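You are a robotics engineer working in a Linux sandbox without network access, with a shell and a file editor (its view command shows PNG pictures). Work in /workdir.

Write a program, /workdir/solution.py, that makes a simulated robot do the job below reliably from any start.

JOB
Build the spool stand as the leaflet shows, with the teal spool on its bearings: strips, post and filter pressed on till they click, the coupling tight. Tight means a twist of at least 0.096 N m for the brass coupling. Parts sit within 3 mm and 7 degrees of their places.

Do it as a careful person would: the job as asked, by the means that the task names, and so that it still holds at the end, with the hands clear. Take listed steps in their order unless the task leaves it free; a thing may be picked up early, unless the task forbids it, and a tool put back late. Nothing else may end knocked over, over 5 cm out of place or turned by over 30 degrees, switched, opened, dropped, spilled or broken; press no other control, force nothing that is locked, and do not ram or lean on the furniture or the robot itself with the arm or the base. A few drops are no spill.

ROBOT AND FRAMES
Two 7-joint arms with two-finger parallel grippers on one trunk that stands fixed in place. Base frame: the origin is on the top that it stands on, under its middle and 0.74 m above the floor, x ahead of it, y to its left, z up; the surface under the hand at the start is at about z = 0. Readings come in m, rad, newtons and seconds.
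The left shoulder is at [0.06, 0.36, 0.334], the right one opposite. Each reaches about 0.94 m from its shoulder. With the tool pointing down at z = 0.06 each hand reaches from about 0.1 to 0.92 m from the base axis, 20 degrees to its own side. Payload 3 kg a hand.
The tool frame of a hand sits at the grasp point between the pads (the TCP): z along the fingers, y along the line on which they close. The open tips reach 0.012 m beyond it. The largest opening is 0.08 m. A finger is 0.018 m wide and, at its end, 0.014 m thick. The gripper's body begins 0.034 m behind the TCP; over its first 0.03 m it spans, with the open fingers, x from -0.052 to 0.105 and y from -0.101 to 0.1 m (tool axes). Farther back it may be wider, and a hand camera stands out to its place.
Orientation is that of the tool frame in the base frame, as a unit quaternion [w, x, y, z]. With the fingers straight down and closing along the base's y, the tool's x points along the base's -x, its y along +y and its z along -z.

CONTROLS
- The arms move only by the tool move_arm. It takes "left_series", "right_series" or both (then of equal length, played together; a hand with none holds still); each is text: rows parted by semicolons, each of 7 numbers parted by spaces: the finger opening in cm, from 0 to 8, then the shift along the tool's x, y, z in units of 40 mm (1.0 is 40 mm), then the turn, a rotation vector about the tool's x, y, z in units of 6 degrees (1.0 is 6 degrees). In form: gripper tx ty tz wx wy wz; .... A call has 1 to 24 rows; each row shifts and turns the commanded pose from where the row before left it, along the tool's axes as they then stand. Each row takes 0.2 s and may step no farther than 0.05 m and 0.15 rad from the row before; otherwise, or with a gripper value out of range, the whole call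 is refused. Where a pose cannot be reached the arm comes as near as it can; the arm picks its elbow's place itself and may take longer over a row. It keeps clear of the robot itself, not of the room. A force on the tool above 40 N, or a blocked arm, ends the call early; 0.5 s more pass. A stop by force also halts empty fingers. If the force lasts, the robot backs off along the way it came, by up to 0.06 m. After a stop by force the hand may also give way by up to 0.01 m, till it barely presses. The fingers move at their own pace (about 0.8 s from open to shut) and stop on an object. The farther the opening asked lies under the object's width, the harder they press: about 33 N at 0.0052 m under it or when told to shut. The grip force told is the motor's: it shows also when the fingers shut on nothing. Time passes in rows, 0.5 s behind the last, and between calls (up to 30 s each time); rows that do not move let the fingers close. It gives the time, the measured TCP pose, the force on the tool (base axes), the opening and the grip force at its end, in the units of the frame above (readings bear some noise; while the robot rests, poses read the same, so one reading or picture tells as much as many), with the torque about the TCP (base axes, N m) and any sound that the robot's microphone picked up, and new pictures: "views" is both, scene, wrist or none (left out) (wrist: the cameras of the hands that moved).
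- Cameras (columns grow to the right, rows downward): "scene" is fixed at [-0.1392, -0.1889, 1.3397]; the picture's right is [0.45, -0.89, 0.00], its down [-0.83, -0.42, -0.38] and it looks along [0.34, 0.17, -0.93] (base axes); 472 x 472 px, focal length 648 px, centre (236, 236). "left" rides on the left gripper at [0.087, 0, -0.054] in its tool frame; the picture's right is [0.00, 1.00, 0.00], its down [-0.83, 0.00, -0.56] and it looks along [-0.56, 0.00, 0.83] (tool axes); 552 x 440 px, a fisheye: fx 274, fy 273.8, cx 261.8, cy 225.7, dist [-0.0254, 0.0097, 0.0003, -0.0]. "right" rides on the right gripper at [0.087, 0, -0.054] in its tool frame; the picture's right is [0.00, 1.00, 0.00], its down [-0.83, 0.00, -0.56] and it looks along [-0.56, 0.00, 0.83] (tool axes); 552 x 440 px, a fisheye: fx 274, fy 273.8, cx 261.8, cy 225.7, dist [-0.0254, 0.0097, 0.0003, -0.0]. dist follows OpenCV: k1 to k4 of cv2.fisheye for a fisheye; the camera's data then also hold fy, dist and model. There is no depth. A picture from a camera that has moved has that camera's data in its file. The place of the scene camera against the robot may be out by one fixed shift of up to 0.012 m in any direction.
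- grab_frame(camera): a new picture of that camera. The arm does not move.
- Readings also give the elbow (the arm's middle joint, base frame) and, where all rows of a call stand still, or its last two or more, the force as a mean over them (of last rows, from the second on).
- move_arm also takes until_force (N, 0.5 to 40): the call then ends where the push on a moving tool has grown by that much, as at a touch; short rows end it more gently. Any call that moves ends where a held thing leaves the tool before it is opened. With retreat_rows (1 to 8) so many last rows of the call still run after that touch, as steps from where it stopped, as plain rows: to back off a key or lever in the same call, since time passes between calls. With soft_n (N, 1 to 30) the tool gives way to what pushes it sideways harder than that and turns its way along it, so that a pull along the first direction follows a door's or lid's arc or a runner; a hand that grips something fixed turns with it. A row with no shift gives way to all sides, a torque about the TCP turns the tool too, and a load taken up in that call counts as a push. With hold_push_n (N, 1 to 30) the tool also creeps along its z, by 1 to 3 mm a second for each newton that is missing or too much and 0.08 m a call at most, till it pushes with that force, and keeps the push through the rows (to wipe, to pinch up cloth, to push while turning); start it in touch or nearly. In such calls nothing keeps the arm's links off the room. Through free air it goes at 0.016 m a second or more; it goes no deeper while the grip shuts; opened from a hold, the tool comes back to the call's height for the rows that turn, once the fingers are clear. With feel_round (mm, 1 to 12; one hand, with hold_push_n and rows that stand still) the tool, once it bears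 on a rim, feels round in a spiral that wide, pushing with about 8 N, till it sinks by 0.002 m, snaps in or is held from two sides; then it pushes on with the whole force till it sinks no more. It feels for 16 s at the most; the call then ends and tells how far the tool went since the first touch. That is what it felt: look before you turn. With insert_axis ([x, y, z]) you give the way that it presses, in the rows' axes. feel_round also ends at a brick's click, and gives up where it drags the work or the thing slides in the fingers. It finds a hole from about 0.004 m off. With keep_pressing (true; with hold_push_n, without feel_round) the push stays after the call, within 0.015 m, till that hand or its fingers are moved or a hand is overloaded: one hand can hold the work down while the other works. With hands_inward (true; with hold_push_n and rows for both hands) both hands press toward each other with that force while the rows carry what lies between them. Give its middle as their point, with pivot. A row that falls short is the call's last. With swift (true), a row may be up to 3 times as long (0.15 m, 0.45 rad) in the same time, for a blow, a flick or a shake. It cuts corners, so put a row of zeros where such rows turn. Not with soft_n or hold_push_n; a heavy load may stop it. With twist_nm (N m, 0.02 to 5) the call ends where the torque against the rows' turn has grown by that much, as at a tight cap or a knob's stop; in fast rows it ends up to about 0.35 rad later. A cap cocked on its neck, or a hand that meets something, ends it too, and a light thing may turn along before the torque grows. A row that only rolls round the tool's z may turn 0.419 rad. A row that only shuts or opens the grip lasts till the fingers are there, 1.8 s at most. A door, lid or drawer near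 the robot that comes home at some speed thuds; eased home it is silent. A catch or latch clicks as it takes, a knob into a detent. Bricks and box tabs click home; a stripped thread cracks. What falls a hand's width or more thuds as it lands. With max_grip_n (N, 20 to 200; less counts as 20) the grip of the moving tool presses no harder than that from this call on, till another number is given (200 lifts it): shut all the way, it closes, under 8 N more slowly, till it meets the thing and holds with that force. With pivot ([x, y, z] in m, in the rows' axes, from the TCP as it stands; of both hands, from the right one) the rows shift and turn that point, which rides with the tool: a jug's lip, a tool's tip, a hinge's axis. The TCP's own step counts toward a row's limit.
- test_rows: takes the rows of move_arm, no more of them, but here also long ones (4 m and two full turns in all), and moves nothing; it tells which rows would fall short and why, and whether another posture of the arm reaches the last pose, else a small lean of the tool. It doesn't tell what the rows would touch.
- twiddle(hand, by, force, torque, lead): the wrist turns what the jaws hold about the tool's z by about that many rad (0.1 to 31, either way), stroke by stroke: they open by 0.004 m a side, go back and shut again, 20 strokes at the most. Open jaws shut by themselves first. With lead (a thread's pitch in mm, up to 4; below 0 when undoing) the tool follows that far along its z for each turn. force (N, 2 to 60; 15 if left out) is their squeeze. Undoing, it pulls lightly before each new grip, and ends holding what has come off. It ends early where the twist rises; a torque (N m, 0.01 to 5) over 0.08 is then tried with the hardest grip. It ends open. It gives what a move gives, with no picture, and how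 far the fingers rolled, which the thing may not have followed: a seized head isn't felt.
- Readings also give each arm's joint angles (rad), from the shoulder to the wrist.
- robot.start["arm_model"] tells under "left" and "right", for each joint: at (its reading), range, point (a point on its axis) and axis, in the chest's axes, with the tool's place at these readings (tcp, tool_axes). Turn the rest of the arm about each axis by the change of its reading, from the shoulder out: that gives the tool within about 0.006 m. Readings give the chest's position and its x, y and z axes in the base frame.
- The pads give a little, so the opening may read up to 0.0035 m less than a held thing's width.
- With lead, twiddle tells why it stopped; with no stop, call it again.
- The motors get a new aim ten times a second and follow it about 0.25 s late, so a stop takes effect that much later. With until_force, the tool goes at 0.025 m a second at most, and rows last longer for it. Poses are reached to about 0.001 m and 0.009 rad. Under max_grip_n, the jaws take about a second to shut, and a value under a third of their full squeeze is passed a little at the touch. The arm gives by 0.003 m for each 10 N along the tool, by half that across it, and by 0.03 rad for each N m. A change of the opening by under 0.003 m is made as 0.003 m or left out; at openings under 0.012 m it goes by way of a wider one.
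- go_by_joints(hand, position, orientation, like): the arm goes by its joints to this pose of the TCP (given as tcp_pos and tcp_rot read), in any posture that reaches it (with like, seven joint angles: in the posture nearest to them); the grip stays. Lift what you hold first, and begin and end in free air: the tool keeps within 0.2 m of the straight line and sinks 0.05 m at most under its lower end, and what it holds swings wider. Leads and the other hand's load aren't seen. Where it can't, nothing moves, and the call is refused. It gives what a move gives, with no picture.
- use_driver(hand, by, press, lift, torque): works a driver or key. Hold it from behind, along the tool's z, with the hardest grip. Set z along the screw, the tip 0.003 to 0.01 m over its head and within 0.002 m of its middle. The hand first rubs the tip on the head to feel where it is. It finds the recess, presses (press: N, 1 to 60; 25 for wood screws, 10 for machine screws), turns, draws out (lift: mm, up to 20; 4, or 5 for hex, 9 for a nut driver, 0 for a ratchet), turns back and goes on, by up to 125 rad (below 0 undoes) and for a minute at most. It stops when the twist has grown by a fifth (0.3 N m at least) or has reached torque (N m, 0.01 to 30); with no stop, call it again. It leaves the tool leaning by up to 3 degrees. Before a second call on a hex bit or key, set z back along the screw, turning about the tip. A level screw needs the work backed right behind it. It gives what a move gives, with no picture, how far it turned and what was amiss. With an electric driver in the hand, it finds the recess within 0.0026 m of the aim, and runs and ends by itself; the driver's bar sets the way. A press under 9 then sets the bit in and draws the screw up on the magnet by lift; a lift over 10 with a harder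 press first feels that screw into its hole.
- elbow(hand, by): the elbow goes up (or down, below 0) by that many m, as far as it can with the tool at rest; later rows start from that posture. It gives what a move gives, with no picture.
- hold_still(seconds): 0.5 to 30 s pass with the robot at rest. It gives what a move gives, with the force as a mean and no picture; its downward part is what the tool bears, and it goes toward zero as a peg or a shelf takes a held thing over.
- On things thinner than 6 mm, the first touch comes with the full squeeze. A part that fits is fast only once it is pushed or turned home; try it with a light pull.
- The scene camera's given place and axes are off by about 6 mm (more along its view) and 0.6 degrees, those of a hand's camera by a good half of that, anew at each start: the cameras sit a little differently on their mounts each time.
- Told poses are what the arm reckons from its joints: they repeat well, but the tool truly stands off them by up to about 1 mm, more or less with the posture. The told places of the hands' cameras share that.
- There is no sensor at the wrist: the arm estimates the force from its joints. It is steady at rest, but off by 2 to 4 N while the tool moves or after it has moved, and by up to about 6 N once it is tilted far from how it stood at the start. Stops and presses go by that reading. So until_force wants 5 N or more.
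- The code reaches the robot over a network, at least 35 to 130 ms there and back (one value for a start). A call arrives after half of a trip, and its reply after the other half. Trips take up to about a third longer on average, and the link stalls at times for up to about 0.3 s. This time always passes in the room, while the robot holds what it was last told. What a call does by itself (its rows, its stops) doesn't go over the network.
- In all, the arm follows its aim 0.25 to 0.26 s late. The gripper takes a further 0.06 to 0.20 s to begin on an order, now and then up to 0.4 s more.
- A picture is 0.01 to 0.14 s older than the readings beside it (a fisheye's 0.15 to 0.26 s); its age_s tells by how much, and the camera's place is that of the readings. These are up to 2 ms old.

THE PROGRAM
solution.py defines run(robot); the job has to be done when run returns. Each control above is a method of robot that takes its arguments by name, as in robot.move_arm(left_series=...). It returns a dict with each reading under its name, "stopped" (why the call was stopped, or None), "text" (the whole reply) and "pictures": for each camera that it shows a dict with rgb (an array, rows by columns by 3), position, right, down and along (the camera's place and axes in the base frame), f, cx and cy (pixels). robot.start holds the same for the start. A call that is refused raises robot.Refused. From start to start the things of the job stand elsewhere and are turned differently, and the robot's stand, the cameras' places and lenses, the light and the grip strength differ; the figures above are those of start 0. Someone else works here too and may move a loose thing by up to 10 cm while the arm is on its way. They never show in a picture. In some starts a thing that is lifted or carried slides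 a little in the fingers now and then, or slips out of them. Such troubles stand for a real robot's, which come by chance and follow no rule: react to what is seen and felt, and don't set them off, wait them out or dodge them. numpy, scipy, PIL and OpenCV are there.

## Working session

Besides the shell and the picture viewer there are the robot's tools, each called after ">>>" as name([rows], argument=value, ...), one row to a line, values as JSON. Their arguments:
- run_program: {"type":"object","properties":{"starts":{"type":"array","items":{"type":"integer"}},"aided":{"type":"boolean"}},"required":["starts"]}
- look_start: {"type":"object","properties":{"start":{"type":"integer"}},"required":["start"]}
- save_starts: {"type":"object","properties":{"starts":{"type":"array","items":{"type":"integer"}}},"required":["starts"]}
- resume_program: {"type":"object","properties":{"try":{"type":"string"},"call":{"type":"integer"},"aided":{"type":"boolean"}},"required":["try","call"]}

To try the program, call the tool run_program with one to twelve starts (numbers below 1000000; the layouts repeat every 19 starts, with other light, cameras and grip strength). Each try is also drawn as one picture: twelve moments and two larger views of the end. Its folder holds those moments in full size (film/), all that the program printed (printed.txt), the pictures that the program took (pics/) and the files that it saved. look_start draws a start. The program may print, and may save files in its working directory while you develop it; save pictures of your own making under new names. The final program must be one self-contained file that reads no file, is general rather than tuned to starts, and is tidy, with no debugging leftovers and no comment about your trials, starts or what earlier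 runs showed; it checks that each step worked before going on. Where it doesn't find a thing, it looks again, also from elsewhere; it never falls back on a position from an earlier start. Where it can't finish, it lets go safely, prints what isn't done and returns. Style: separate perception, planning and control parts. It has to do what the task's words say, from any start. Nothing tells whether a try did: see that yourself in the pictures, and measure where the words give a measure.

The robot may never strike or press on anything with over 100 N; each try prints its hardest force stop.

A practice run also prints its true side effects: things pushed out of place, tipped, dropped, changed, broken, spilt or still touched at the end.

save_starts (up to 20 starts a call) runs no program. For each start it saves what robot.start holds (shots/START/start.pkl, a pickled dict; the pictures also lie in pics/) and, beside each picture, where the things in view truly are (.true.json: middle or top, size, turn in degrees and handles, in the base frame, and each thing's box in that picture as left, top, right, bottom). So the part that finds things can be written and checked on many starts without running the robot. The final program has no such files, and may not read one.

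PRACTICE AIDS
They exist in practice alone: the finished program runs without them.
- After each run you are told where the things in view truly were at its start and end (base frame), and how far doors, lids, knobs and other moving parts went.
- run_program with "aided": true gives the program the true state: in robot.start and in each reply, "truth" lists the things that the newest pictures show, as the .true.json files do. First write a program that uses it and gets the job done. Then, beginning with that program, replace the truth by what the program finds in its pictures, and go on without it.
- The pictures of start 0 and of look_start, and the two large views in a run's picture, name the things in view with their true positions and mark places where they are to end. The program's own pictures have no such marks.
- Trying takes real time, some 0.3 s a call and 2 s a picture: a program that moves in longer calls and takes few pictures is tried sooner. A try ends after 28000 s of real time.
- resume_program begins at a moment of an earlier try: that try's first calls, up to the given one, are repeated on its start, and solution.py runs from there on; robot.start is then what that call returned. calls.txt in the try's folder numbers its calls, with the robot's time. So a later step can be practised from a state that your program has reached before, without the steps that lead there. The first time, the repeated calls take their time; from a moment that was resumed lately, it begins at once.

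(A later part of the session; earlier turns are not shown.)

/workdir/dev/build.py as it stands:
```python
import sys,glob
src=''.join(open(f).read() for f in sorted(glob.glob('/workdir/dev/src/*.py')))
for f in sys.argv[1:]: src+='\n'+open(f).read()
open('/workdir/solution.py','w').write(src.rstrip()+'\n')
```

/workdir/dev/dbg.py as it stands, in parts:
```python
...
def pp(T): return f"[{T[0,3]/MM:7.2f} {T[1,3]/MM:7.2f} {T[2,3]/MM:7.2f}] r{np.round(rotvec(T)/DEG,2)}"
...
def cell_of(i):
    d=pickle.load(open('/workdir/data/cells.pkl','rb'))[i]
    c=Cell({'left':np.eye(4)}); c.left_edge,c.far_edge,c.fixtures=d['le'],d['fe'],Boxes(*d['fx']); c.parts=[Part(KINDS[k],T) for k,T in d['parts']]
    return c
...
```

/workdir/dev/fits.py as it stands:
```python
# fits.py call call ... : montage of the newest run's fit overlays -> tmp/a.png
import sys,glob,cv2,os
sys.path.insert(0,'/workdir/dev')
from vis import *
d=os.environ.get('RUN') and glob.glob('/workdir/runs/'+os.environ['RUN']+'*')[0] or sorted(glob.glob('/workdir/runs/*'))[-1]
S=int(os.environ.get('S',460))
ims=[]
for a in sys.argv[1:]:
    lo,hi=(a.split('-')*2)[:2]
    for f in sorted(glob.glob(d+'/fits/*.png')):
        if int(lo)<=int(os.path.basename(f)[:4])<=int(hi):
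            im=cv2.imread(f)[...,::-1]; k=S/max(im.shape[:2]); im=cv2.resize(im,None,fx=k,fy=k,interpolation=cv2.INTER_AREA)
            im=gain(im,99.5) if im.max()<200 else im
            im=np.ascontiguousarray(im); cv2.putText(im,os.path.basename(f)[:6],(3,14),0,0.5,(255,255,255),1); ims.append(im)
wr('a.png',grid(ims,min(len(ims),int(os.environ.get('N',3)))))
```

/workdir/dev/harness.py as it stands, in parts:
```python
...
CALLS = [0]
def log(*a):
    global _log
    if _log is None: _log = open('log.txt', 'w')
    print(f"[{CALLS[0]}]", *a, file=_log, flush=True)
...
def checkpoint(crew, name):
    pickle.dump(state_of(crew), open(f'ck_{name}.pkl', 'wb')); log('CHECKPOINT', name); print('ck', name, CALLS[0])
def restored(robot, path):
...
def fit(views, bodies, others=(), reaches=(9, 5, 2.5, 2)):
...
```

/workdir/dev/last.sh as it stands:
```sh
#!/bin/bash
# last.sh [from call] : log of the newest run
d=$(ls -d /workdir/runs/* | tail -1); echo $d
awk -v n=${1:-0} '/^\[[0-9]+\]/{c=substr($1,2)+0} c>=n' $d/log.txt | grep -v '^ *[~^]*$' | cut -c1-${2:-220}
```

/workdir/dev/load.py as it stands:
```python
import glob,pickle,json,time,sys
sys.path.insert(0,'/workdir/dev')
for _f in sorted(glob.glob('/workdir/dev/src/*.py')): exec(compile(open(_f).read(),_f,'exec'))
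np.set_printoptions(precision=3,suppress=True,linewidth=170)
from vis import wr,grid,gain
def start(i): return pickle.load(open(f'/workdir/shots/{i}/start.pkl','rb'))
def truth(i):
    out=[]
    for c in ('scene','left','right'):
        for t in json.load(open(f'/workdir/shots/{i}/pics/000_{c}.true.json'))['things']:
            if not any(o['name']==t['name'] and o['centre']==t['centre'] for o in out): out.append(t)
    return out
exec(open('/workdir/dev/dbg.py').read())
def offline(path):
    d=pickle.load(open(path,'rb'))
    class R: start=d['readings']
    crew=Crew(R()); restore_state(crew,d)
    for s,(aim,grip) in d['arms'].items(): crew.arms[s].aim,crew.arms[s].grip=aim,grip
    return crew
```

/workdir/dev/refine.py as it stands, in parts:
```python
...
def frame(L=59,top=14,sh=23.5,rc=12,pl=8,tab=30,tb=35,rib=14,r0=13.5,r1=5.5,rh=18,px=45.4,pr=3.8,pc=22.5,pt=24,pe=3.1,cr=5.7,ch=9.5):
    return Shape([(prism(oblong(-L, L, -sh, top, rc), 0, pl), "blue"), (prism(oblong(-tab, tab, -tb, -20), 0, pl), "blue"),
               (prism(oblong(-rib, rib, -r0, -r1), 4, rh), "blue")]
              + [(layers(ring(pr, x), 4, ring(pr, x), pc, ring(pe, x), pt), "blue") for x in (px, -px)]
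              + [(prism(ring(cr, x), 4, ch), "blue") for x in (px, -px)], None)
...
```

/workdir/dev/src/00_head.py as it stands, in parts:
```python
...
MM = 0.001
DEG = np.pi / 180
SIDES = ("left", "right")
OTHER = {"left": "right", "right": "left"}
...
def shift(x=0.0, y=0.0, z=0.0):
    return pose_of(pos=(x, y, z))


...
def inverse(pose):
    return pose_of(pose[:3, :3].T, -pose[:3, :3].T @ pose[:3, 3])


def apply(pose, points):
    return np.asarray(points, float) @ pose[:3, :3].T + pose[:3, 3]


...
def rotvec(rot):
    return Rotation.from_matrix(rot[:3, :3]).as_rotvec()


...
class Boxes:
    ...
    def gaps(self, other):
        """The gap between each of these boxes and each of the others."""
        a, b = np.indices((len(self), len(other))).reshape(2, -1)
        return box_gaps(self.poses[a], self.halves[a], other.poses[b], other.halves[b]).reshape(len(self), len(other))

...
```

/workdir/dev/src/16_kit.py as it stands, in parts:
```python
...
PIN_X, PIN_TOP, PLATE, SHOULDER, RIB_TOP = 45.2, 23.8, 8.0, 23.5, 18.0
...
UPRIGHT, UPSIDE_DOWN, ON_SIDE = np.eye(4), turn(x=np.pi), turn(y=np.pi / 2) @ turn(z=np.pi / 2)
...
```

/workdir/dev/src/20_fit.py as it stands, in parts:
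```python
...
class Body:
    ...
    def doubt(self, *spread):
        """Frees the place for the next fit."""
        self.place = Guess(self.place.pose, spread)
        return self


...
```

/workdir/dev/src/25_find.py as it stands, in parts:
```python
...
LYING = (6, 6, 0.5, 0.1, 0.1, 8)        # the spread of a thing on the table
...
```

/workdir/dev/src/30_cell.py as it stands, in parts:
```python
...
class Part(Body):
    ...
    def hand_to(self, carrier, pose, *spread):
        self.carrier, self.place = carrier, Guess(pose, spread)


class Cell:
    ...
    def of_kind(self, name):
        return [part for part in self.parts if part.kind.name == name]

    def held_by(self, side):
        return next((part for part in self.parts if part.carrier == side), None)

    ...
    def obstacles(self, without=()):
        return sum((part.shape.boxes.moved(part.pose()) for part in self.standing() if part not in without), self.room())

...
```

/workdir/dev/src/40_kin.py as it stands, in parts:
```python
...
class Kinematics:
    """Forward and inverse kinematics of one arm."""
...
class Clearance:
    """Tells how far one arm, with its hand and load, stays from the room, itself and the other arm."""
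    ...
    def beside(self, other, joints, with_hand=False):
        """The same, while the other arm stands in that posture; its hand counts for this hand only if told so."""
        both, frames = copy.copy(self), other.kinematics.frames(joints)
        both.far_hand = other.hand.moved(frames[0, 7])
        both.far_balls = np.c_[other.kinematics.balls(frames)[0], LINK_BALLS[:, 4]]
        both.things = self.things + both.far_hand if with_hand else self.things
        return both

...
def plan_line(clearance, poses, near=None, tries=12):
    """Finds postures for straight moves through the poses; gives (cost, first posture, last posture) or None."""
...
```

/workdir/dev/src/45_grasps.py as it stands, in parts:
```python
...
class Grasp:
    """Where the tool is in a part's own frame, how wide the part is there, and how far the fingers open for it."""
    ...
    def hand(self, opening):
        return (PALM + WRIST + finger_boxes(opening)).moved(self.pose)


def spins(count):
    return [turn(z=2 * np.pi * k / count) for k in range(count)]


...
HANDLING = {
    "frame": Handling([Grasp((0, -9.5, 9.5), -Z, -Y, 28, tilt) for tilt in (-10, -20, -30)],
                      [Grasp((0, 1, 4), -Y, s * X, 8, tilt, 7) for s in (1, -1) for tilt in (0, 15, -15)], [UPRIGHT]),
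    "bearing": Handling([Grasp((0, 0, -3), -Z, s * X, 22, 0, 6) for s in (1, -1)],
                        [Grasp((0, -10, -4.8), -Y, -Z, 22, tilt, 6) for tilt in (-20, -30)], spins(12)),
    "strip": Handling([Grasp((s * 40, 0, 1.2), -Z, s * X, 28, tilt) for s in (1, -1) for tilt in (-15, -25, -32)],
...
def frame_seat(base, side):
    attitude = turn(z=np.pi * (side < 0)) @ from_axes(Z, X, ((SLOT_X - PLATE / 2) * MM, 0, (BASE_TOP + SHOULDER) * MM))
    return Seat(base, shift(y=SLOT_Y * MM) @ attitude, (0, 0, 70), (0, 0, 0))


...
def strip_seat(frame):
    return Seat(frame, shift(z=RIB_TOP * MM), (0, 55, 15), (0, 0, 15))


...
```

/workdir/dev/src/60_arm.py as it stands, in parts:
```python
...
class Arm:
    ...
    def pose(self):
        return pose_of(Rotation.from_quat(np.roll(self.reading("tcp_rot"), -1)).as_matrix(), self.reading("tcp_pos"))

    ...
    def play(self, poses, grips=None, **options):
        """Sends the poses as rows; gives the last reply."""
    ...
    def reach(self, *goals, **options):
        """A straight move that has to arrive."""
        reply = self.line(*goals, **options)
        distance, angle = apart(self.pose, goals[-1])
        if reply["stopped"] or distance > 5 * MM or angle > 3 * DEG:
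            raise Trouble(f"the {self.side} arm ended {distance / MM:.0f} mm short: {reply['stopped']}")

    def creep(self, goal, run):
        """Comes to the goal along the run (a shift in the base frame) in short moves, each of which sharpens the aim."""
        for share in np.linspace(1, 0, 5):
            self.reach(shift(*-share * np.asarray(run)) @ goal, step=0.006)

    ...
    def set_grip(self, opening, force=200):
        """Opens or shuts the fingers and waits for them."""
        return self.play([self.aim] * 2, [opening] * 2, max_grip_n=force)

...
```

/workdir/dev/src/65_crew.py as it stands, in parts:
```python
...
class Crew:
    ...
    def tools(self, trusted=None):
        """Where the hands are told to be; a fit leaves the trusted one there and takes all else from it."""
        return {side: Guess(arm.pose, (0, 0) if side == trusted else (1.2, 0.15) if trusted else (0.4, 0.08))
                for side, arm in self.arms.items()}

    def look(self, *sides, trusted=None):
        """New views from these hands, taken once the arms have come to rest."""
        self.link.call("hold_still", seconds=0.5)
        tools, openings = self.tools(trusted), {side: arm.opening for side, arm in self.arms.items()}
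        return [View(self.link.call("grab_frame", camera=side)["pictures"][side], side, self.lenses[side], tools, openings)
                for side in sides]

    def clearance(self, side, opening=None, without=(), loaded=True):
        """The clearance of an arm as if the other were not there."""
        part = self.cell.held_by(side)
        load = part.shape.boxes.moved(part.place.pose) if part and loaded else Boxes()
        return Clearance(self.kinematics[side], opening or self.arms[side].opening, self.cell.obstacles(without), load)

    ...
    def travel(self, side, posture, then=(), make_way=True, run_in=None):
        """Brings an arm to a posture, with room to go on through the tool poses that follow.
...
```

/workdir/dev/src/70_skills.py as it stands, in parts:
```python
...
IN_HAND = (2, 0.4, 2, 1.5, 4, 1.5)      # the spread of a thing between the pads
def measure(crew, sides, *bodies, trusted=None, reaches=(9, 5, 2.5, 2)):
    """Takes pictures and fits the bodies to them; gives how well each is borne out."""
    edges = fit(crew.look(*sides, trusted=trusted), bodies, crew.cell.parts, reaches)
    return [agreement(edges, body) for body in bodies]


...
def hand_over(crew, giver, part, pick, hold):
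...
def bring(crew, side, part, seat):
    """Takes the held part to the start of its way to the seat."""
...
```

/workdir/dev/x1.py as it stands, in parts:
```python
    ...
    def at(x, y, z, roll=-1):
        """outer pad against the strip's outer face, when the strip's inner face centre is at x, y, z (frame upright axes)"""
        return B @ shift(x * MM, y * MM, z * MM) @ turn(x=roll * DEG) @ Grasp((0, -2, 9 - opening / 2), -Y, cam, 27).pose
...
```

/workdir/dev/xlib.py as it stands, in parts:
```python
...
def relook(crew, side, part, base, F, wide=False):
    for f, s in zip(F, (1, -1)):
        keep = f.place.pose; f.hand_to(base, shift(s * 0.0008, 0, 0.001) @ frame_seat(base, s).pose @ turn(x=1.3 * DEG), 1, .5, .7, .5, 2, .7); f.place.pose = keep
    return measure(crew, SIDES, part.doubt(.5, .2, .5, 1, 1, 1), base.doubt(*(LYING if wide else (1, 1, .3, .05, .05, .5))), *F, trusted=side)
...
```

```bash
cd /workdir
cat > dev/t1.py <<'E'
exec(open('dev/load.py').read())
def hold(e,c,lean,x=22): return Grasp((e*x,7.5,4.5),-Y,c*e*X,9,-c*lean,7)
def pinch(e,c,lean): 
    g=Grasp((0,0,-3),-Y,-c*e*X,27,-c*lean,14); g.pose[:3,3]=np.array((-e*43,2,-3))*MM; g.pose=g.pose@shift(z=-0.003); return g
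pairs=[]
for ca,la,cb,lb in itertools.product((1,-1),(0,15,30,45),(1,-1),(0,15,30,45,55)):
    a,b=hold(1,ca,la),pinch(1,cb,lb)
    gap=a.hand(a.opening).gaps(b.hand(b.opening)).min()
    if gap>0.007: pairs.append((ca,la,cb,lb)); print((ca,la,cb,lb),round(gap/MM),end='; ')
print()
for i in map(int,sys.argv[1:]):
    s=start(i); K={k:Kinematics(k,s) for k in SIDES}; c=cell_of(i); base=c.of_kind('base')[0]; t0=time.time()
    F=c.of_kind('frame')
    for f,sd in zip(F,(1,-1)): f.hand_to(base,frame_seat(base,sd).pose,0,0)
    c.parts=[p for p in c.parts if p.kind.name not in('bearing','strip')]
    out=[]
    for f in F:
        seat=strip_seat(f); th=c.obstacles(F); res=[]; cache={}
        for side,e in itertools.product(SIDES,(1,-1)):
            for ca,la,cb,lb in pairs:
                a,b=hold(e,ca,la),pinch(e,cb,lb)
                A=Clearance(K[side],a.opening,th); B=Clearance(K[OTHER[side]],b.opening,th)
                key=(side,e,ca,la)
                if key not in cache: cache[key]=plan_line(A,[seat.at(o)@a.pose for o in seat.way],tries=4)
                pa=cache[key]
                if not pa: continue
                key=(side,e,cb,lb,'b'); T=seat.at()@b.pose
                if key not in cache: cache[key]=plan_line(B,[T@shift(z=-0.04),T],tries=4)
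                if not cache[key]: continue
                pb=plan_line(B.beside(A,pa[2]),[T@shift(z=-0.04),T],tries=4)
                if pb: res.append((round(pa[0]+pb[0],1),side[0],e,ca,la,cb,lb))
        res.sort(); out.append(f"n={len(res)} {res[:2]}")
    print(i,*out,f"{time.time()-t0:.0f}s",flush=True)
E
export OMP_NUM_THREADS=1 OPENBLAS_NUM_THREADS=1; python3 dev/t1.py 0 1 2 3 4 5 6 7 8 9 > tmp/o1 2>&1 & python3 dev/t1.py 10 11 12 13 14 15 16 17 18 > tmp/o2 2>&1; wait; cat tmp/o1; tail -n +2 tmp/o2
```

```text
(1, 0, 1, 45) 10; (1, 0, 1, 55) 23; (1, 15, 1, 30) 12; (1, 15, 1, 45) 24; (1, 15, 1, 55) 36; (1, 15, -1, 55) 23; (1, 30, 1, 15) 17; (1, 30, 1, 30) 33; (1, 30, 1, 45) 42; (1, 30, 1, 55) 36; (1, 30, -1, 45) 23; (1, 30, -1, 55) 36; (1, 45, 1, 0) 16; (1, 45, 1, 15) 37; (1, 45, 1, 30) 49; (1, 45, 1, 45) 44; (1, 45, 1, 55) 44; (1, 45, -1, 30) 12; (1, 45, -1, 45) 36; (1, 45, -1, 55) 44; (-1, 15, 1, 55) 15; (-1, 30, 1, 30) 13; (-1, 30, 1, 45) 34; (-1, 30, 1, 55) 36; (-1, 45, 1, 15) 18; (-1, 45, 1, 30) 43; (-1, 45, 1, 45) 44; (-1, 45, 1, 55) 44; (-1, 45, -1, 45) 12; (-1, 45, -1, 55) 31; 
0 n=3 [(np.float64(1.9), 'r', -1, 1, 15, -1, 55), (np.float64(4.3), 'r', 1, 1, 45, 1, 0)] n=13 [(np.float64(1.3), 'r', 1, 1, 15, 1, 45), (np.float64(1.3), 'r', 1, 1, 30, -1, 55)] 1s
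1 n=31 [(np.float64(0.3), 'l', -1, 1, 15, -1, 55), (np.float64(0.3), 'r', 1, 1, 45, 1, 0)] n=41 [(np.float64(0.2), 'r', 1, 1, 0, 1, 45), (np.float64(0.3), 'l', -1, 1, 45, 1, 0)] 1s
2 n=38 [(np.float64(0.3), 'l', 1, 1, 45, 1, 0), (np.float64(0.5), 'l', -1, -1, 45, -1, 45)] n=47 [(np.float64(0.2), 'r', 1, 1, 0, 1, 45), (np.float64(0.3), 'l', -1, 1, 45, 1, 0)] 1s
3 n=33 [(np.float64(0.3), 'l', -1, 1, 45, 1, 0), (np.float64(0.3), 'r', -1, 1, 45, 1, 0)] n=30 [(np.float64(0.3), 'l', 1, 1, 45, 1, 0), (np.float64(0.3), 'r', 1, 1, 45, 1, 0)] 1s
4 n=25 [(np.float64(0.2), 'r', -1, 1, 15, 1, 30), (np.float64(0.3), 'l', 1, 1, 45, 1, 0)] n=42 [(np.float64(0.3), 'r', 1, 1, 0, 1, 45), (np.float64(0.4), 'l', -1, 1, 45, 1, 0)] 1s
5 n=16 [(np.float64(0.3), 'l', -1, 1, 30, 1, 15), (np.float64(0.7), 'l', -1, 1, 30, -1, 45)] n=14 [(np.float64(0.6), 'l', 1, 1, 30, 1, 15), (np.float64(0.6), 'r', 1, 1, 30, 1, 15)] 1s
6 n=29 [(np.float64(0.2), 'r', -1, 1, 0, 1, 45), (np.float64(0.3), 'l', 1, 1, 45, 1, 0)] n=29 [(np.float64(0.2), 'r', 1, 1, 0, 1, 45), (np.float64(0.3), 'l', -1, 1, 45, 1, 0)] 1s
7 n=22 [(np.float64(0.2), 'r', 1, 1, 0, 1, 45), (np.float64(0.3), 'l', 1, 1, 0, 1, 45)] n=2 [(np.float64(1.7), 'l', -1, 1, 15, 1, 30), (np.float64(4.6), 'r', -1, 1, 15, 1, 30)] 1s
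8 n=44 [(np.float64(0.3), 'l', 1, 1, 45, 1, 0), (np.float64(0.3), 'r', 1, 1, 45, 1, 0)] n=25 [(np.float64(0.8), 'l', -1, 1, 30, 1, 15), (np.float64(1.1), 'l', -1, -1, 45, 1, 15)] 1s
9 n=4 [(np.float64(0.8), 'r', -1, 1, 0, 1, 45), (np.float64(7.0), 'r', -1, 1, 15, -1, 55)] n=0 [] 0s
10 n=35 [(np.float64(1.0), 'r', -1, 1, 0, 1, 45), (np.float64(1.3), 'l', 1, 1, 45, 1, 0)] n=0 [] 1s
11 n=14 [(np.float64(0.7), 'r', -1, 1, 30, 1, 15), (np.float64(1.0), 'l', 1, 1, 45, 1, 0)] n=30 [(np.float64(1.1), 'r', -1, 1, 45, 1, 15), (np.float64(1.1), 'r', 1, 1, 30, 1, 15)] 1s
12 n=18 [(np.float64(0.3), 'r', -1, 1, 0, 1, 45), (np.float64(0.3), 'r', 1, 1, 45, 1, 0)] n=18 [(np.float64(0.2), 'r', 1, 1, 0, 1, 45), (np.float64(0.3), 'l', -1, 1, 45, 1, 0)] 1s
13 n=0 [] n=0 [] 0s
14 n=20 [(np.float64(0.3), 'l', -1, 1, 30, 1, 15), (np.float64(0.6), 'r', -1, 1, 30, -1, 55)] n=27 [(np.float64(0.6), 'l', 1, 1, 30, 1, 15), (np.float64(0.9), 'l', 1, 1, 15, -1, 55)] 1s
15 n=13 [(np.float64(0.2), 'r', 1, 1, 0, 1, 45), (np.float64(0.4), 'l', -1, 1, 45, 1, 0)] n=10 [(np.float64(0.3), 'r', -1, 1, 0, 1, 45), (np.float64(0.4), 'l', 1, 1, 45, 1, 0)] 1s
16 n=20 [(np.float64(0.6), 'l', -1, 1, 30, -1, 45), (np.float64(0.6), 'r', -1, 1, 30, 1, 15)] n=25 [(np.float64(0.4), 'l', 1, 1, 45, 1, 0), (np.float64(0.4), 'r', 1, 1, 45, 1, 0)] 1s
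17 n=21 [(np.float64(0.3), 'l', -1, 1, 30, 1, 15), (np.float64(0.3), 'l', -1, 1, 45, 1, 0)] n=25 [(np.float64(0.2), 'l', 1, 1, 30, 1, 15), (np.float64(0.2), 'l', 1, 1, 45, 1, 15)] 1s
18 n=43 [(np.float64(0.2), 'r', -1, 1, 0, 1, 45), (np.float64(0.3), 'l', 1, 1, 45, 1, 0)] n=40 [(np.float64(0.2), 'r', 1, 1, 0, 1, 45), (np.float64(0.3), 'l', -1, 1, 45, 1, 0)] 1s
```

```bash
cd /workdir; cat >> dev/xlib.py <<'E'
def s_hold(e,c,lean,x=22): return Grasp((e*x,7.5,4.5),-Y,c*e*X,9,-c*lean,7)
def s_pinch(e,c,lean):
    g=Grasp((0,0,-3),-Y,-c*e*X,27,-c*lean,14); g.pose[:3,3]=np.array((-e*43,2,-3))*MM; g.pose=g.pose@shift(z=-0.003); return g
E
cat > dev/x1.py <<'E'
@guarded
def run(robot, box):
    crew = box['crew'] = restored(robot, '/workdir/runs/022_start15/ck_spicked.pkl'); CALLS[0] = 453
    cell = crew.cell; base = cell.of_kind('base')[0]; F = cell.of_kind('frame')
    for f, s in zip(F, (1, -1)): f.hand_to(base, frame_seat(base, s).pose, 0, 0)
    part = cell.held_by('left'); side = 'right'; arm = crew.arms[side]; other = crew.arms['left']
    seat = strip_seat(F[0]); e = 1
    tool = inverse(part.place.pose)
    sym = [s for s in spins(2) if (s @ tool)[0, 3] * e < 0][0]
    hold, pinch = s_hold(e, 1, 0), s_pinch(e, 1, 45)
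    part.hand_to('left', inverse(sym @ tool), *IN_HAND)
    pick = Grasp((0, 0, 0), -Z, X, 28); pick.pose = sym @ tool
    hand_over(crew, 'left', part, pick, hold)
    HANDLING['strip'].symmetries = [UPRIGHT]
    bring(crew, side, part, seat)
    at = lambda y, z: seat.at((0, y * MM, z * MM)) @ inverse(part.place.pose)
    measure(crew, [side], base.doubt(*LYING), trusted=side)
    arm.reach(at(20, 14), step=0.012); measure(crew, [side], base.doubt(*LYING), trusted=side)
    arm.reach(at(0, 12), step=0.012)
    other.set_grip(pinch.opening)
    T = seat.at() @ pinch.pose
    cl = crew.clearance('left', without=[*F, *cell.of_kind('bearing')]).beside(crew.clearance(side), arm.joints)
    plan = plan_line(cl, [T @ shift(z=-0.05), T])
    crew.travel('left', plan[1], make_way=False, run_in=-0.06 * T[:3, 2])
    other.reach(T @ shift(z=-0.035))
    relook(crew, side, part, base, F)
    checkpoint(crew, 'watched')
E
python3 dev/build.py dev/harness.py dev/xlib.py dev/x1.py
```

```text
(no output)
```

>>> resume_program(try="022_start15", call=453)

```text
start 15: the program ran to its end; ended at 606 s after 47 calls; force stops 0; side effects: rs cheek is still touched; picture: runs/045_start15/film.png
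truly, at the start (base frame, m): white stand base middle [0.246, 0.004, 0.007], turned 96.0 degrees; blue side frame middle [0.435, -0.091, 0.012], turned -44.0 degrees; blue side frame middle [0.308, 0.157, 0.012], turned -87.0 degrees; ball bearing middle [0.189, -0.129, 0.015], turned -73.0 degrees; ball bearing middle [0.229, -0.117, 0.015], turned -73.0 degrees; ball bearing middle [0.27, -0.105, 0.015], turned -73.0 degrees; ball bearing middle [0.31, -0.093, 0.015], turned -73.0 degrees; teal filament spool middle [0.333, -0.261, 0.084], turned -10.0 degrees; yellow cover strip middle [0.381, 0.131, 0.005], turned -88.0 degrees; yellow cover strip middle [0.467, 0.1, 0.005], turned -76.0 degrees; blue guide post middle [0.238, 0.302, 0.01], turned -96.0 degrees; brass coupling middle [0.461, 0.241, 0.009], turned 46.0 degrees; pink dust filter middle [0.23, 0.144, 0.011], turned 8.0 degrees; leaflet middle [0.62, -0.055, 0.133], turned -91.0 degrees; blue radio module middle [0.425, -0.395, 0.007], turned -90.0 degrees; green motor driver middle [0.415, -0.45, 0.011], turned -90.0 degrees
truly, at the end (base frame, m): white stand base middle [0.246, 0.005, 0.007], turned 96.0 degrees; blue side frame middle [0.274, -0.017, 0.027], turned 6.0 degrees; blue side frame middle [0.269, 0.033, 0.027], turned -174.0 degrees; ball bearing middle [0.32, -0.017, 0.037], turned -178.0 degrees; ball bearing middle [0.23, -0.025, 0.037], turned -177.0 degrees; ball bearing middle [0.224, 0.03, 0.037], turned 0.0 degrees; ball bearing middle [0.313, 0.04, 0.037], turned -174.0 degrees; teal filament spool middle [0.333, -0.261, 0.084], turned -10.0 degrees; yellow cover strip middle [0.267, 0.054, 0.037], turned -174.0 degrees; yellow cover strip middle [0.467, 0.1, 0.005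], turned -76.0 degrees; blue guide post middle [0.238, 0.302, 0.01], turned -96.0 degrees; brass coupling middle [0.461, 0.241, 0.009], turned 46.0 degrees; pink dust filter middle [0.23, 0.144, 0.011], turned 8.0 degrees; grey bearing holder middle [0.249, -0.111, 0.008], turned -73.0 degrees; leaflet middle [0.62, -0.055, 0.133], turned -91.0 degrees; grey spool chock middle [0.333, -0.261, 0.011], turned -100.0 degrees
ck watched 500
```

```bash
cd /workdir; bash dev/last.sh 470 | tail -28;  N=2 S=500 python3 dev/fits.py 488-540
```

```text
[473]   t=572.8 move l [270.1 -33.3 294.1] F [ 1.7  0.3 -0.5] w40.3 g0 {'max_grip_n': 200}  
[474]   t=574.2 move l [263.5 -35.  312.9] F [ 2.8  0.2 -1.4] w40.3 g0   
[475]   t=575.2 move l [252.  -38.  346.1] F [ 2.3 -0.5 -1.4] w40.3 g0   
[478]    fit strip 1.00 n134 [ 0.78  0.03 -0.65]mm [-0.06 -0.08  0.15]deg
[478]    tools l[-0.15  0.92  0.8 ]mm [ 0.02  0.01 -0.01]deg
[479]   t=578.6 go_b l [368.6  69.7 367. ] F [ 2.2 -0.5 -0.4] w40.3 g0   
[480]   t=580.4 go_b l [433.2 203.5 380. ] F [ 2.3  0.3 -0.4] w40.3 g0   
[481]   t=582.1 go_b l [447.1 342.5 385.7] F [ 1.7  1.2 -0.4] w40.3 g0   
[482]   t=583.9 go_b l [449.5 326.4 320. ] F [1.1 1.3 0.6] w40.3 g0   
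[483]   t=585.6 go_b l [421.4 293.  205.5] F [1.1 0.2 0.1] w40.3 g0   
[484]   t=588.4 go_b r [272.5 -52.8 175. ] F [ 0.9 -0.5 -1.1] w8.3 g38  miss0.24 
[485]   t=591.2 go_b r [245.1  53.2 190.5] F [-1.6 -0.5  1.3] w8.3 g38  miss0.13 
[486]   t=592.4 move r [245.   53.5 110.8] F [-0.8 -1.2  3.2] w8.3 g38   
[488]    fit base 1.00 n145 [ 0.1   2.23 -0.28]mm [ 0.01 -0.03  0.34]deg
[489]   t=595.1 move r [244.9  54.3  75.5] F [-1.  -0.8  0.8] w8.3 g38   
[491]    fit base 0.98 n108 [-0.11 -0.26 -0.03]mm [ 0.02 -0.03  0.11]deg
[492]   t=597.4 move r [245.6  51.7  56. ] F [-0.1  0.   1.6] w8.3 g38   
[493]   t=598.4 move l [421.6 292.9 205.4] F [1.  0.3 0.2] w40.3 g0 {'max_grip_n': 200}  
[494]   t=600.6 go_b l [415.  182.3 160.2] F [1.2 2.6 0.8] w40.3 g0   
[495]   t=602.8 go_b l [390.7  48.9 119. ] F [-0.4  2.5 -0.9] w40.3 g0   
[496]   t=603.8 move l [348.4  44.5  76. ] F [-1.   0.8 -0.7] w40.3 g0   
[497]   t=604.6 move l [337.5  42.8  66.2] F [-0.1  1.6 -0.2] w40.3 g0   
[500]    fit strip 0.52 n128 [ 0.1  -0.03 -0.09]mm [ 0.06 -0.33 -0.04]deg
[500]    fit base 0.99 n135 [-0.16  0.02  0.15]mm [-0.   -0.   -0.05]deg
[500]    fit frame 0.63 n182 [ 0.33 -0.35 -0.23]mm [-0.18  0.43  0.07]deg
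[500]    fit frame 0.80 n148 [-0.41 -0.58  0.11]mm [-0.21 -0.55  0.01]deg
[500]    tools l[ 0.5   0.88 -0.34]mm [-0.    0.05  0.02]deg
[500] CHECKPOINT watched
```

View /workdir/tmp/a.png

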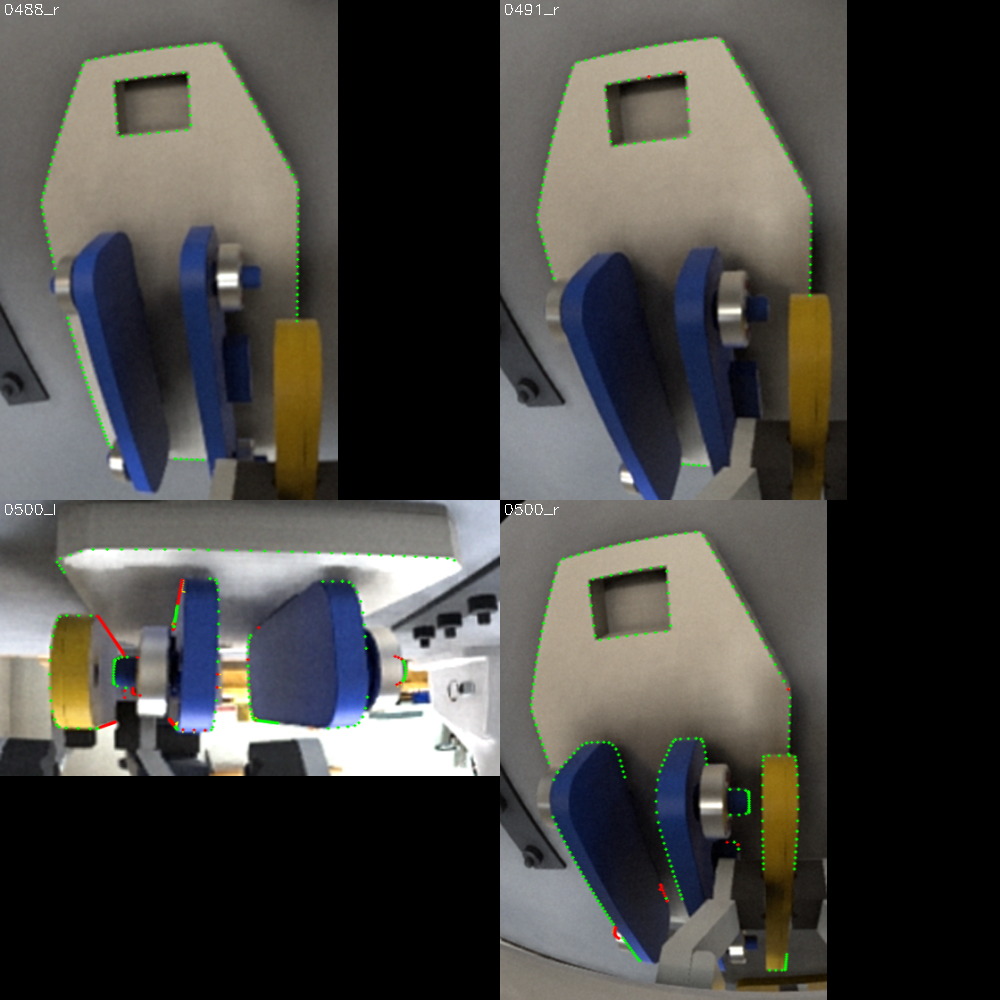

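```bash
cd /workdir; cat > dev/x1.py <<'E'
@guarded
def run(robot, box):
    crew = box['crew'] = restored(robot, '/workdir/runs/045_start15/ck_watched.pkl')
    cell = crew.cell; base = cell.of_kind('base')[0]; F = cell.of_kind('frame'); frame = F[0]
    part = cell.held_by('right'); side = 'right'; arm = crew.arms[side]; other = crew.arms['left']
    seat = strip_seat(frame); e = 1
    hold, pinch = s_hold(e, 1, 0), s_pinch(e, 1, 45)
    upright = frame_seat(base, 1).pose
    def state(tag):
        views = crew.look(*SIDES, trusted=side)
        fit(views, [base.doubt(*LYING)], cell.parts, (20, 12, 6))
        fit(views, [part.doubt(1, 1, 1, 2, 2, 2), base, *[f.doubt(1, .5, .7, .5, 2, .7) for f in F]], cell.parts)
        rel = inverse(seat.at()) @ part.pose(views[0].tools); fp = inverse(upright) @ frame.place.pose
        log('RES', tag, 'held', apply(rel, (e * .045, 0, 0)) / MM, 'far', apply(rel, (-e * .045, 0, 0)) / MM, 'roll %.1f' % (rotvec(rel)[0] / DEG), 'frame', pp(fp))
        return views
    views = state('pre')
    fix = views[0].tools['left'].pose @ inverse(other.pose)
    fp = inverse(upright) @ frame.place.pose; lean = rotvec(fp)[0] / DEG
    tip = apply(fp, (0, 0, PIN_TOP * MM))
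    level = base.pose() @ upright @ shift(tip[0], tip[1] + 0.276 * MM * (lean - 0.3), RIB_TOP * MM)
    at = lambda z: level @ shift(z=z * MM) @ inverse(part.place.pose)
    arm.creep(at(6.5), -0.004 * level[:3, 2])
    T = inverse(fix) @ level @ shift(z=0.004) @ pinch.pose
    other.reach(T @ shift(z=-0.03)); other.reach(T, step=0.004, until_force=8)
    other.set_grip(0, 20)
    base.place.pose = base.place.pose @ shift(0.003)
    state('pinched'); checkpoint(crew, 'pinched')
    arm.set_grip(0.013)
    part.hand_to(frame, inverse(frame.pose()) @ arm.pose @ part.place.pose, 1, 1)
    state('opened')
    arm.reach(arm.aim @ shift(z=-0.012), step=0.003); arm.reach(arm.aim @ shift(z=-0.02))
    state('left')
    other.set_grip(0, 200)
    state('hard'); checkpoint(crew, 'hard')
E
python3 dev/build.py dev/harness.py dev/xlib.py dev/x1.py
```

```text
(no output)
```

>>> resume_program(try="045_start15", call=500)

```text
start 15: the program ran to its end; ended at 632 s after 27 calls; force stops 0; side effects: rs cheek is still touched; rs side is still touched; picture: runs/046_start15/film.png
truly, at the start (base frame, m): white stand base middle [0.246, 0.004, 0.007], turned 96.0 degrees; blue side frame middle [0.435, -0.091, 0.012], turned -44.0 degrees; blue side frame middle [0.308, 0.157, 0.012], turned -87.0 degrees; ball bearing middle [0.189, -0.129, 0.015], turned -73.0 degrees; ball bearing middle [0.229, -0.117, 0.015], turned -73.0 degrees; ball bearing middle [0.27, -0.105, 0.015], turned -73.0 degrees; ball bearing middle [0.31, -0.093, 0.015], turned -73.0 degrees; teal filament spool middle [0.333, -0.261, 0.084], turned -10.0 degrees; yellow cover strip middle [0.381, 0.131, 0.005], turned -88.0 degrees; yellow cover strip middle [0.467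, 0.1, 0.005], turned -76.0 degrees; blue guide post middle [0.238, 0.302, 0.01], turned -96.0 degrees; brass coupling middle [0.461, 0.241, 0.009], turned 46.0 degrees; pink dust filter middle [0.23, 0.144, 0.011], turned 8.0 degrees; leaflet middle [0.62, -0.055, 0.133], turned -91.0 degrees; blue radio module middle [0.425, -0.395, 0.007], turned -90.0 degrees; green motor driver middle [0.415, -0.45, 0.011], turned -90.0 degrees
truly, at the end (base frame, m): white stand base middle [0.243, 0.005, 0.007], turned 100.0 degrees; blue side frame middle [0.274, -0.016, 0.027], turned 10.0 degrees; blue side frame middle [0.266, 0.033, 0.044], turned -170.0 degrees; ball bearing middle [0.319, -0.014, 0.037], turned -175.0 degrees; ball bearing middle [0.23, -0.026, 0.037], turned -176.0 degrees; ball bearing middle [0.227, 0.029, 0.069], turned 14.0 degrees; ball bearing middle [0.31, 0.043, 0.037], turned -170.0 degrees; teal filament spool middle [0.333, -0.261, 0.084], turned -10.0 degrees; yellow cover strip middle [0.267, 0.047, 0.053], turned -174.0 degrees; yellow cover strip middle [0.467, 0.1, 0.005], turned -76.0 degrees; blue guide post middle [0.238, 0.302, 0.01], turned -96.0 degrees; brass coupling middle [0.461, 0.241, 0.009], turned 46.0 degrees; pink dust filter middle [0.23, 0.144, 0.011], turned 8.0 degrees; grey bearing holder middle [0.249, -0.111, 0.008], turned -73.0 degrees; grey spool chock middle [0.333, -0.261, 0.011], turned -100.0 degrees; leaflet middle [0.62, -0.055, 0.133], turned -91.0 degrees
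ck pinched 514
ck hard 527
```

```bash
cd /workdir; bash dev/last.sh 470 | grep -v -E '   fit|tools';  N=4 S=400 python3 dev/fits.py 505-540
```

```text
/workdir/runs/046_start15
[503] RES pre held [45.04   0.389 10.276] far [-44.96    0.317  10.222] roll -1.6 frame [  -0.43    0.75    1.13] r[ 1.76  0.07 -0.23]
[504]   t=609.0 move r [246.2  50.5  56.9] F [-0.9  0.2  1.8] w8.3 g38   
[505]   t=609.8 move r [246.1  49.9  56.7] F [-0.4  0.6  1.1] w8.3 g38   
[506]   t=610.6 move r [245.9  48.9  56.5] F [-0.2  0.3  1.3] w8.3 g38   
[507]   t=611.4 move r [246.3  47.5  56.2] F [-0.7  0.9  1. ] w8.3 g38   
[508]   t=612.2 move r [246.   46.5  56.5] F [-1.1  1.1  0.8] w8.3 g38   
[509]   t=613.1 move l [333.2  46.   63.3] F [ 1.   0.6 -0.2] w40.3 g0   
[510]   t=615.3 move l [312.9  43.3  42. ] F [0.6 0.4 0.7] w40.3 g0 {'until_force': 8}  
[511]   t=621.1 move l [313.3  43.4  42.2] F [-0.2  0.4  0.4] w26.6 g19 {'max_grip_n': 20}  
[514] RES pinched held [45.164  0.078  5.382] far [-44.673   1.097   0.066] roll -0.7 frame [  -0.73    0.82    0.38] r[ 0.96 -0.02 -0.02]
[514] CHECKPOINT pinched
[515]   t=623.9 move r [245.7  48.1  56.5] F [-1.3  2.6  2. ] w13.0 g0 {'max_grip_n': 200}  
[518] RES opened held [45.335 -0.077  6.244] far [-44.458   0.112   0.155] roll -1.3 frame [  -0.82    0.91    0.22] r[ 0.76 -0.1  -0.01]
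[519]   t=627.0 move r [246.3  47.2  66.3] F [ 1.2  4.2 -2.9] w13.0 g0   
[520]   t=627.8 move r [246.   46.7  88.7] F [-1.6  3.7  0.9] w13.0 g0   
[523] RES left held [45.144  0.095  7.638] far [-44.555  -0.185   0.284] roll 0.7 frame [  -0.80    0.99    0.04] r[ 0.02 -0.51 -0.01]
[524]   t=630.4 move l [313.6  42.7  44.6] F [-0.5 -2.4  6. ] w26.6 g37 {'max_grip_n': 200}  
[527] RES hard held [45.465  2.719  8.026] far [-44.163  -0.737   0.619] roll 1.1 frame [  -0.66    1.62   -0.16] r[-0.83 -0.52 -0.12]
[527] CHECKPOINT hard
```

```bash
cd /workdir; python3 - <<'E'
s=open('dev/x1.py').read()
a=s.index("    views = state('pre')")
s=s[:a].replace('045_start15/ck_watched','046_start15/ck_pinched')+'''    arm.set_grip(0.013)
    part.hand_to(frame, inverse(frame.pose()) @ arm.pose @ part.place.pose, 1, 1)
    along, up, out = frame.pose()[:3, :3].T
    a = shift(*0.0025 * out) @ arm.aim
    arm.play([a, a] + [shift(*0.004 * along * (-1) ** k + Z * 0.0005 * k) @ a for k in range(20)] + [shift(z=0.011) @ a])
    state('wiggled')
    arm.reach(arm.aim @ shift(z=-0.02))
    other.set_grip(0, 200)
    state('hard'); checkpoint(crew, 'hard')
'''
open('dev/x1.py','w').write(s)
E
python3 dev/build.py dev/harness.py dev/xlib.py dev/x1.py
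```

```text
(no output)
```

>>> resume_program(try="046_start15", call=514)

```text
start 15: the program ran to its end; ended at 634 s after 10 calls; force stops 0; side effects: rs cheek is still touched; rs side is still touched; picture: runs/047_start15/film.png
truly, at the start (base frame, m): white stand base middle [0.246, 0.004, 0.007], turned 96.0 degrees; blue side frame middle [0.435, -0.091, 0.012], turned -44.0 degrees; blue side frame middle [0.308, 0.157, 0.012], turned -87.0 degrees; ball bearing middle [0.189, -0.129, 0.015], turned -73.0 degrees; ball bearing middle [0.229, -0.117, 0.015], turned -73.0 degrees; ball bearing middle [0.27, -0.105, 0.015], turned -73.0 degrees; ball bearing middle [0.31, -0.093, 0.015], turned -73.0 degrees; teal filament spool middle [0.333, -0.261, 0.084], turned -10.0 degrees; yellow cover strip middle [0.381, 0.131, 0.005], turned -88.0 degrees; yellow cover strip middle [0.467, 0.1, 0.005], turned -76.0 degrees; blue guide post middle [0.238, 0.302, 0.01], turned -96.0 degrees; brass coupling middle [0.461, 0.241, 0.009], turned 46.0 degrees; pink dust filter middle [0.23, 0.144, 0.011], turned 8.0 degrees; leaflet middle [0.62, -0.055, 0.133], turned -91.0 degrees; blue radio module middle [0.425, -0.395, 0.007], turned -90.0 degrees; green motor driver middle [0.415, -0.45, 0.011], turned -90.0 degrees
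truly, at the end (base frame, m): white stand base middle [0.244, 0.007, 0.007], turned 98.0 degrees; blue side frame middle [0.273, -0.014, 0.027], turned 8.0 degrees; blue side frame middle [0.265, 0.035, 0.043], turned -172.0 degrees; ball bearing middle [0.318, -0.014, 0.037], turned -177.0 degrees; ball bearing middle [0.229, -0.024, 0.037], turned -176.0 degrees; ball bearing middle [0.227, 0.031, 0.068], turned 6.0 degrees; ball bearing middle [0.31, 0.043, 0.037], turned -173.0 degrees; teal filament spool middle [0.333, -0.261, 0.084], turned -10.0 degrees; yellow cover strip middle [0.267, 0.048, 0.053], turned -175.0 degrees; yellow cover strip middle [0.467, 0.1, 0.005], turned -76.0 degrees; blue guide post middle [0.238, 0.302, 0.01], turned -96.0 degrees; brass coupling middle [0.461, 0.241, 0.009], turned 46.0 degrees; pink dust filter middle [0.23, 0.144, 0.011], turned 8.0 degrees; grey bearing holder middle [0.249, -0.111, 0.008], turned -73.0 degrees; grey spool chock middle [0.333, -0.261, 0.011], turned -100.0 degrees; leaflet middle [0.62, -0.055, 0.133], turned -91.0 degrees
ck hard 524
```

```bash
cd /workdir; bash dev/last.sh 470 | grep -v -E '   fit|tools';  N=2 S=450 python3 dev/fits.py 505-540
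```

```text
/workdir/runs/047_start15
[515]   t=623.9 move r [245.5  47.8  56.5] F [-1.3  2.6  2. ] w13.0 g0 {'max_grip_n': 200}  
[516]   t=629.1 move r [246.6  49.4  65.8] F [-0.2  0.8 -3.9] w13.0 g0   
[519] RES wiggled held [45.497  0.094  7.682] far [-44.22    0.67    0.574] roll -0.4 frame [  -0.67    0.84    0.01] r[ 0.25 -0.25 -0.14]
[520]   t=631.5 move r [245.7  49.4  86.9] F [ 0.2 -0.9  1.3] w13.3 g0   
[521]   t=632.5 move l [313.6  43.   44.7] F [-1.2  1.7  6.9] w26.3 g37 {'max_grip_n': 200}  
[524] RES hard held [45.432 -0.664  7.636] far [-44.252   0.47    0.189] roll 0.7 frame [  -0.67    0.59    0.37] r[ 0.22 -0.27 -0.16]
[524] CHECKPOINT hard
```

```bash
cd /workdir; ls runs/047_start15/pics runs/047_start15/film | head -30; python3 - <<'E'
import sys; sys.path.insert(0,'dev')
import cv2,glob,numpy as np
fs=sorted(glob.glob('runs/047_start15/pics/*.png'))[-4:]
ims=[cv2.imread(f) for f in fs]; print(fs)
ims=[cv2.resize(i[40:440,100:440],None,fx=1.7,fy=1.7,interpolation=cv2.INTER_CUBIC) for i in ims]
cv2.imwrite('tmp/a.png',np.vstack([np.hstack(ims[:2]),np.hstack(ims[2:])]))
E
```

```text
runs/047_start15/film:
00_606s.png
01_606s.png
02_606s.png
03_606s.png
04_606s.png
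05_606s.png
06_634s.png
07_634s.png
08_634s.png
09_634s.png
10_634s.png
11_634s.png

runs/047_start15/pics:
573_right.json
573_right.png
577_left.json
577_left.png
578_right.json
578_right.png
582_left.json
582_left.png
583_right.json
583_right.png
['runs/047_start15/pics/577_left.png', 'runs/047_start15/pics/578_right.png', 'runs/047_start15/pics/582_left.png', 'runs/047_start15/pics/583_right.png']
```

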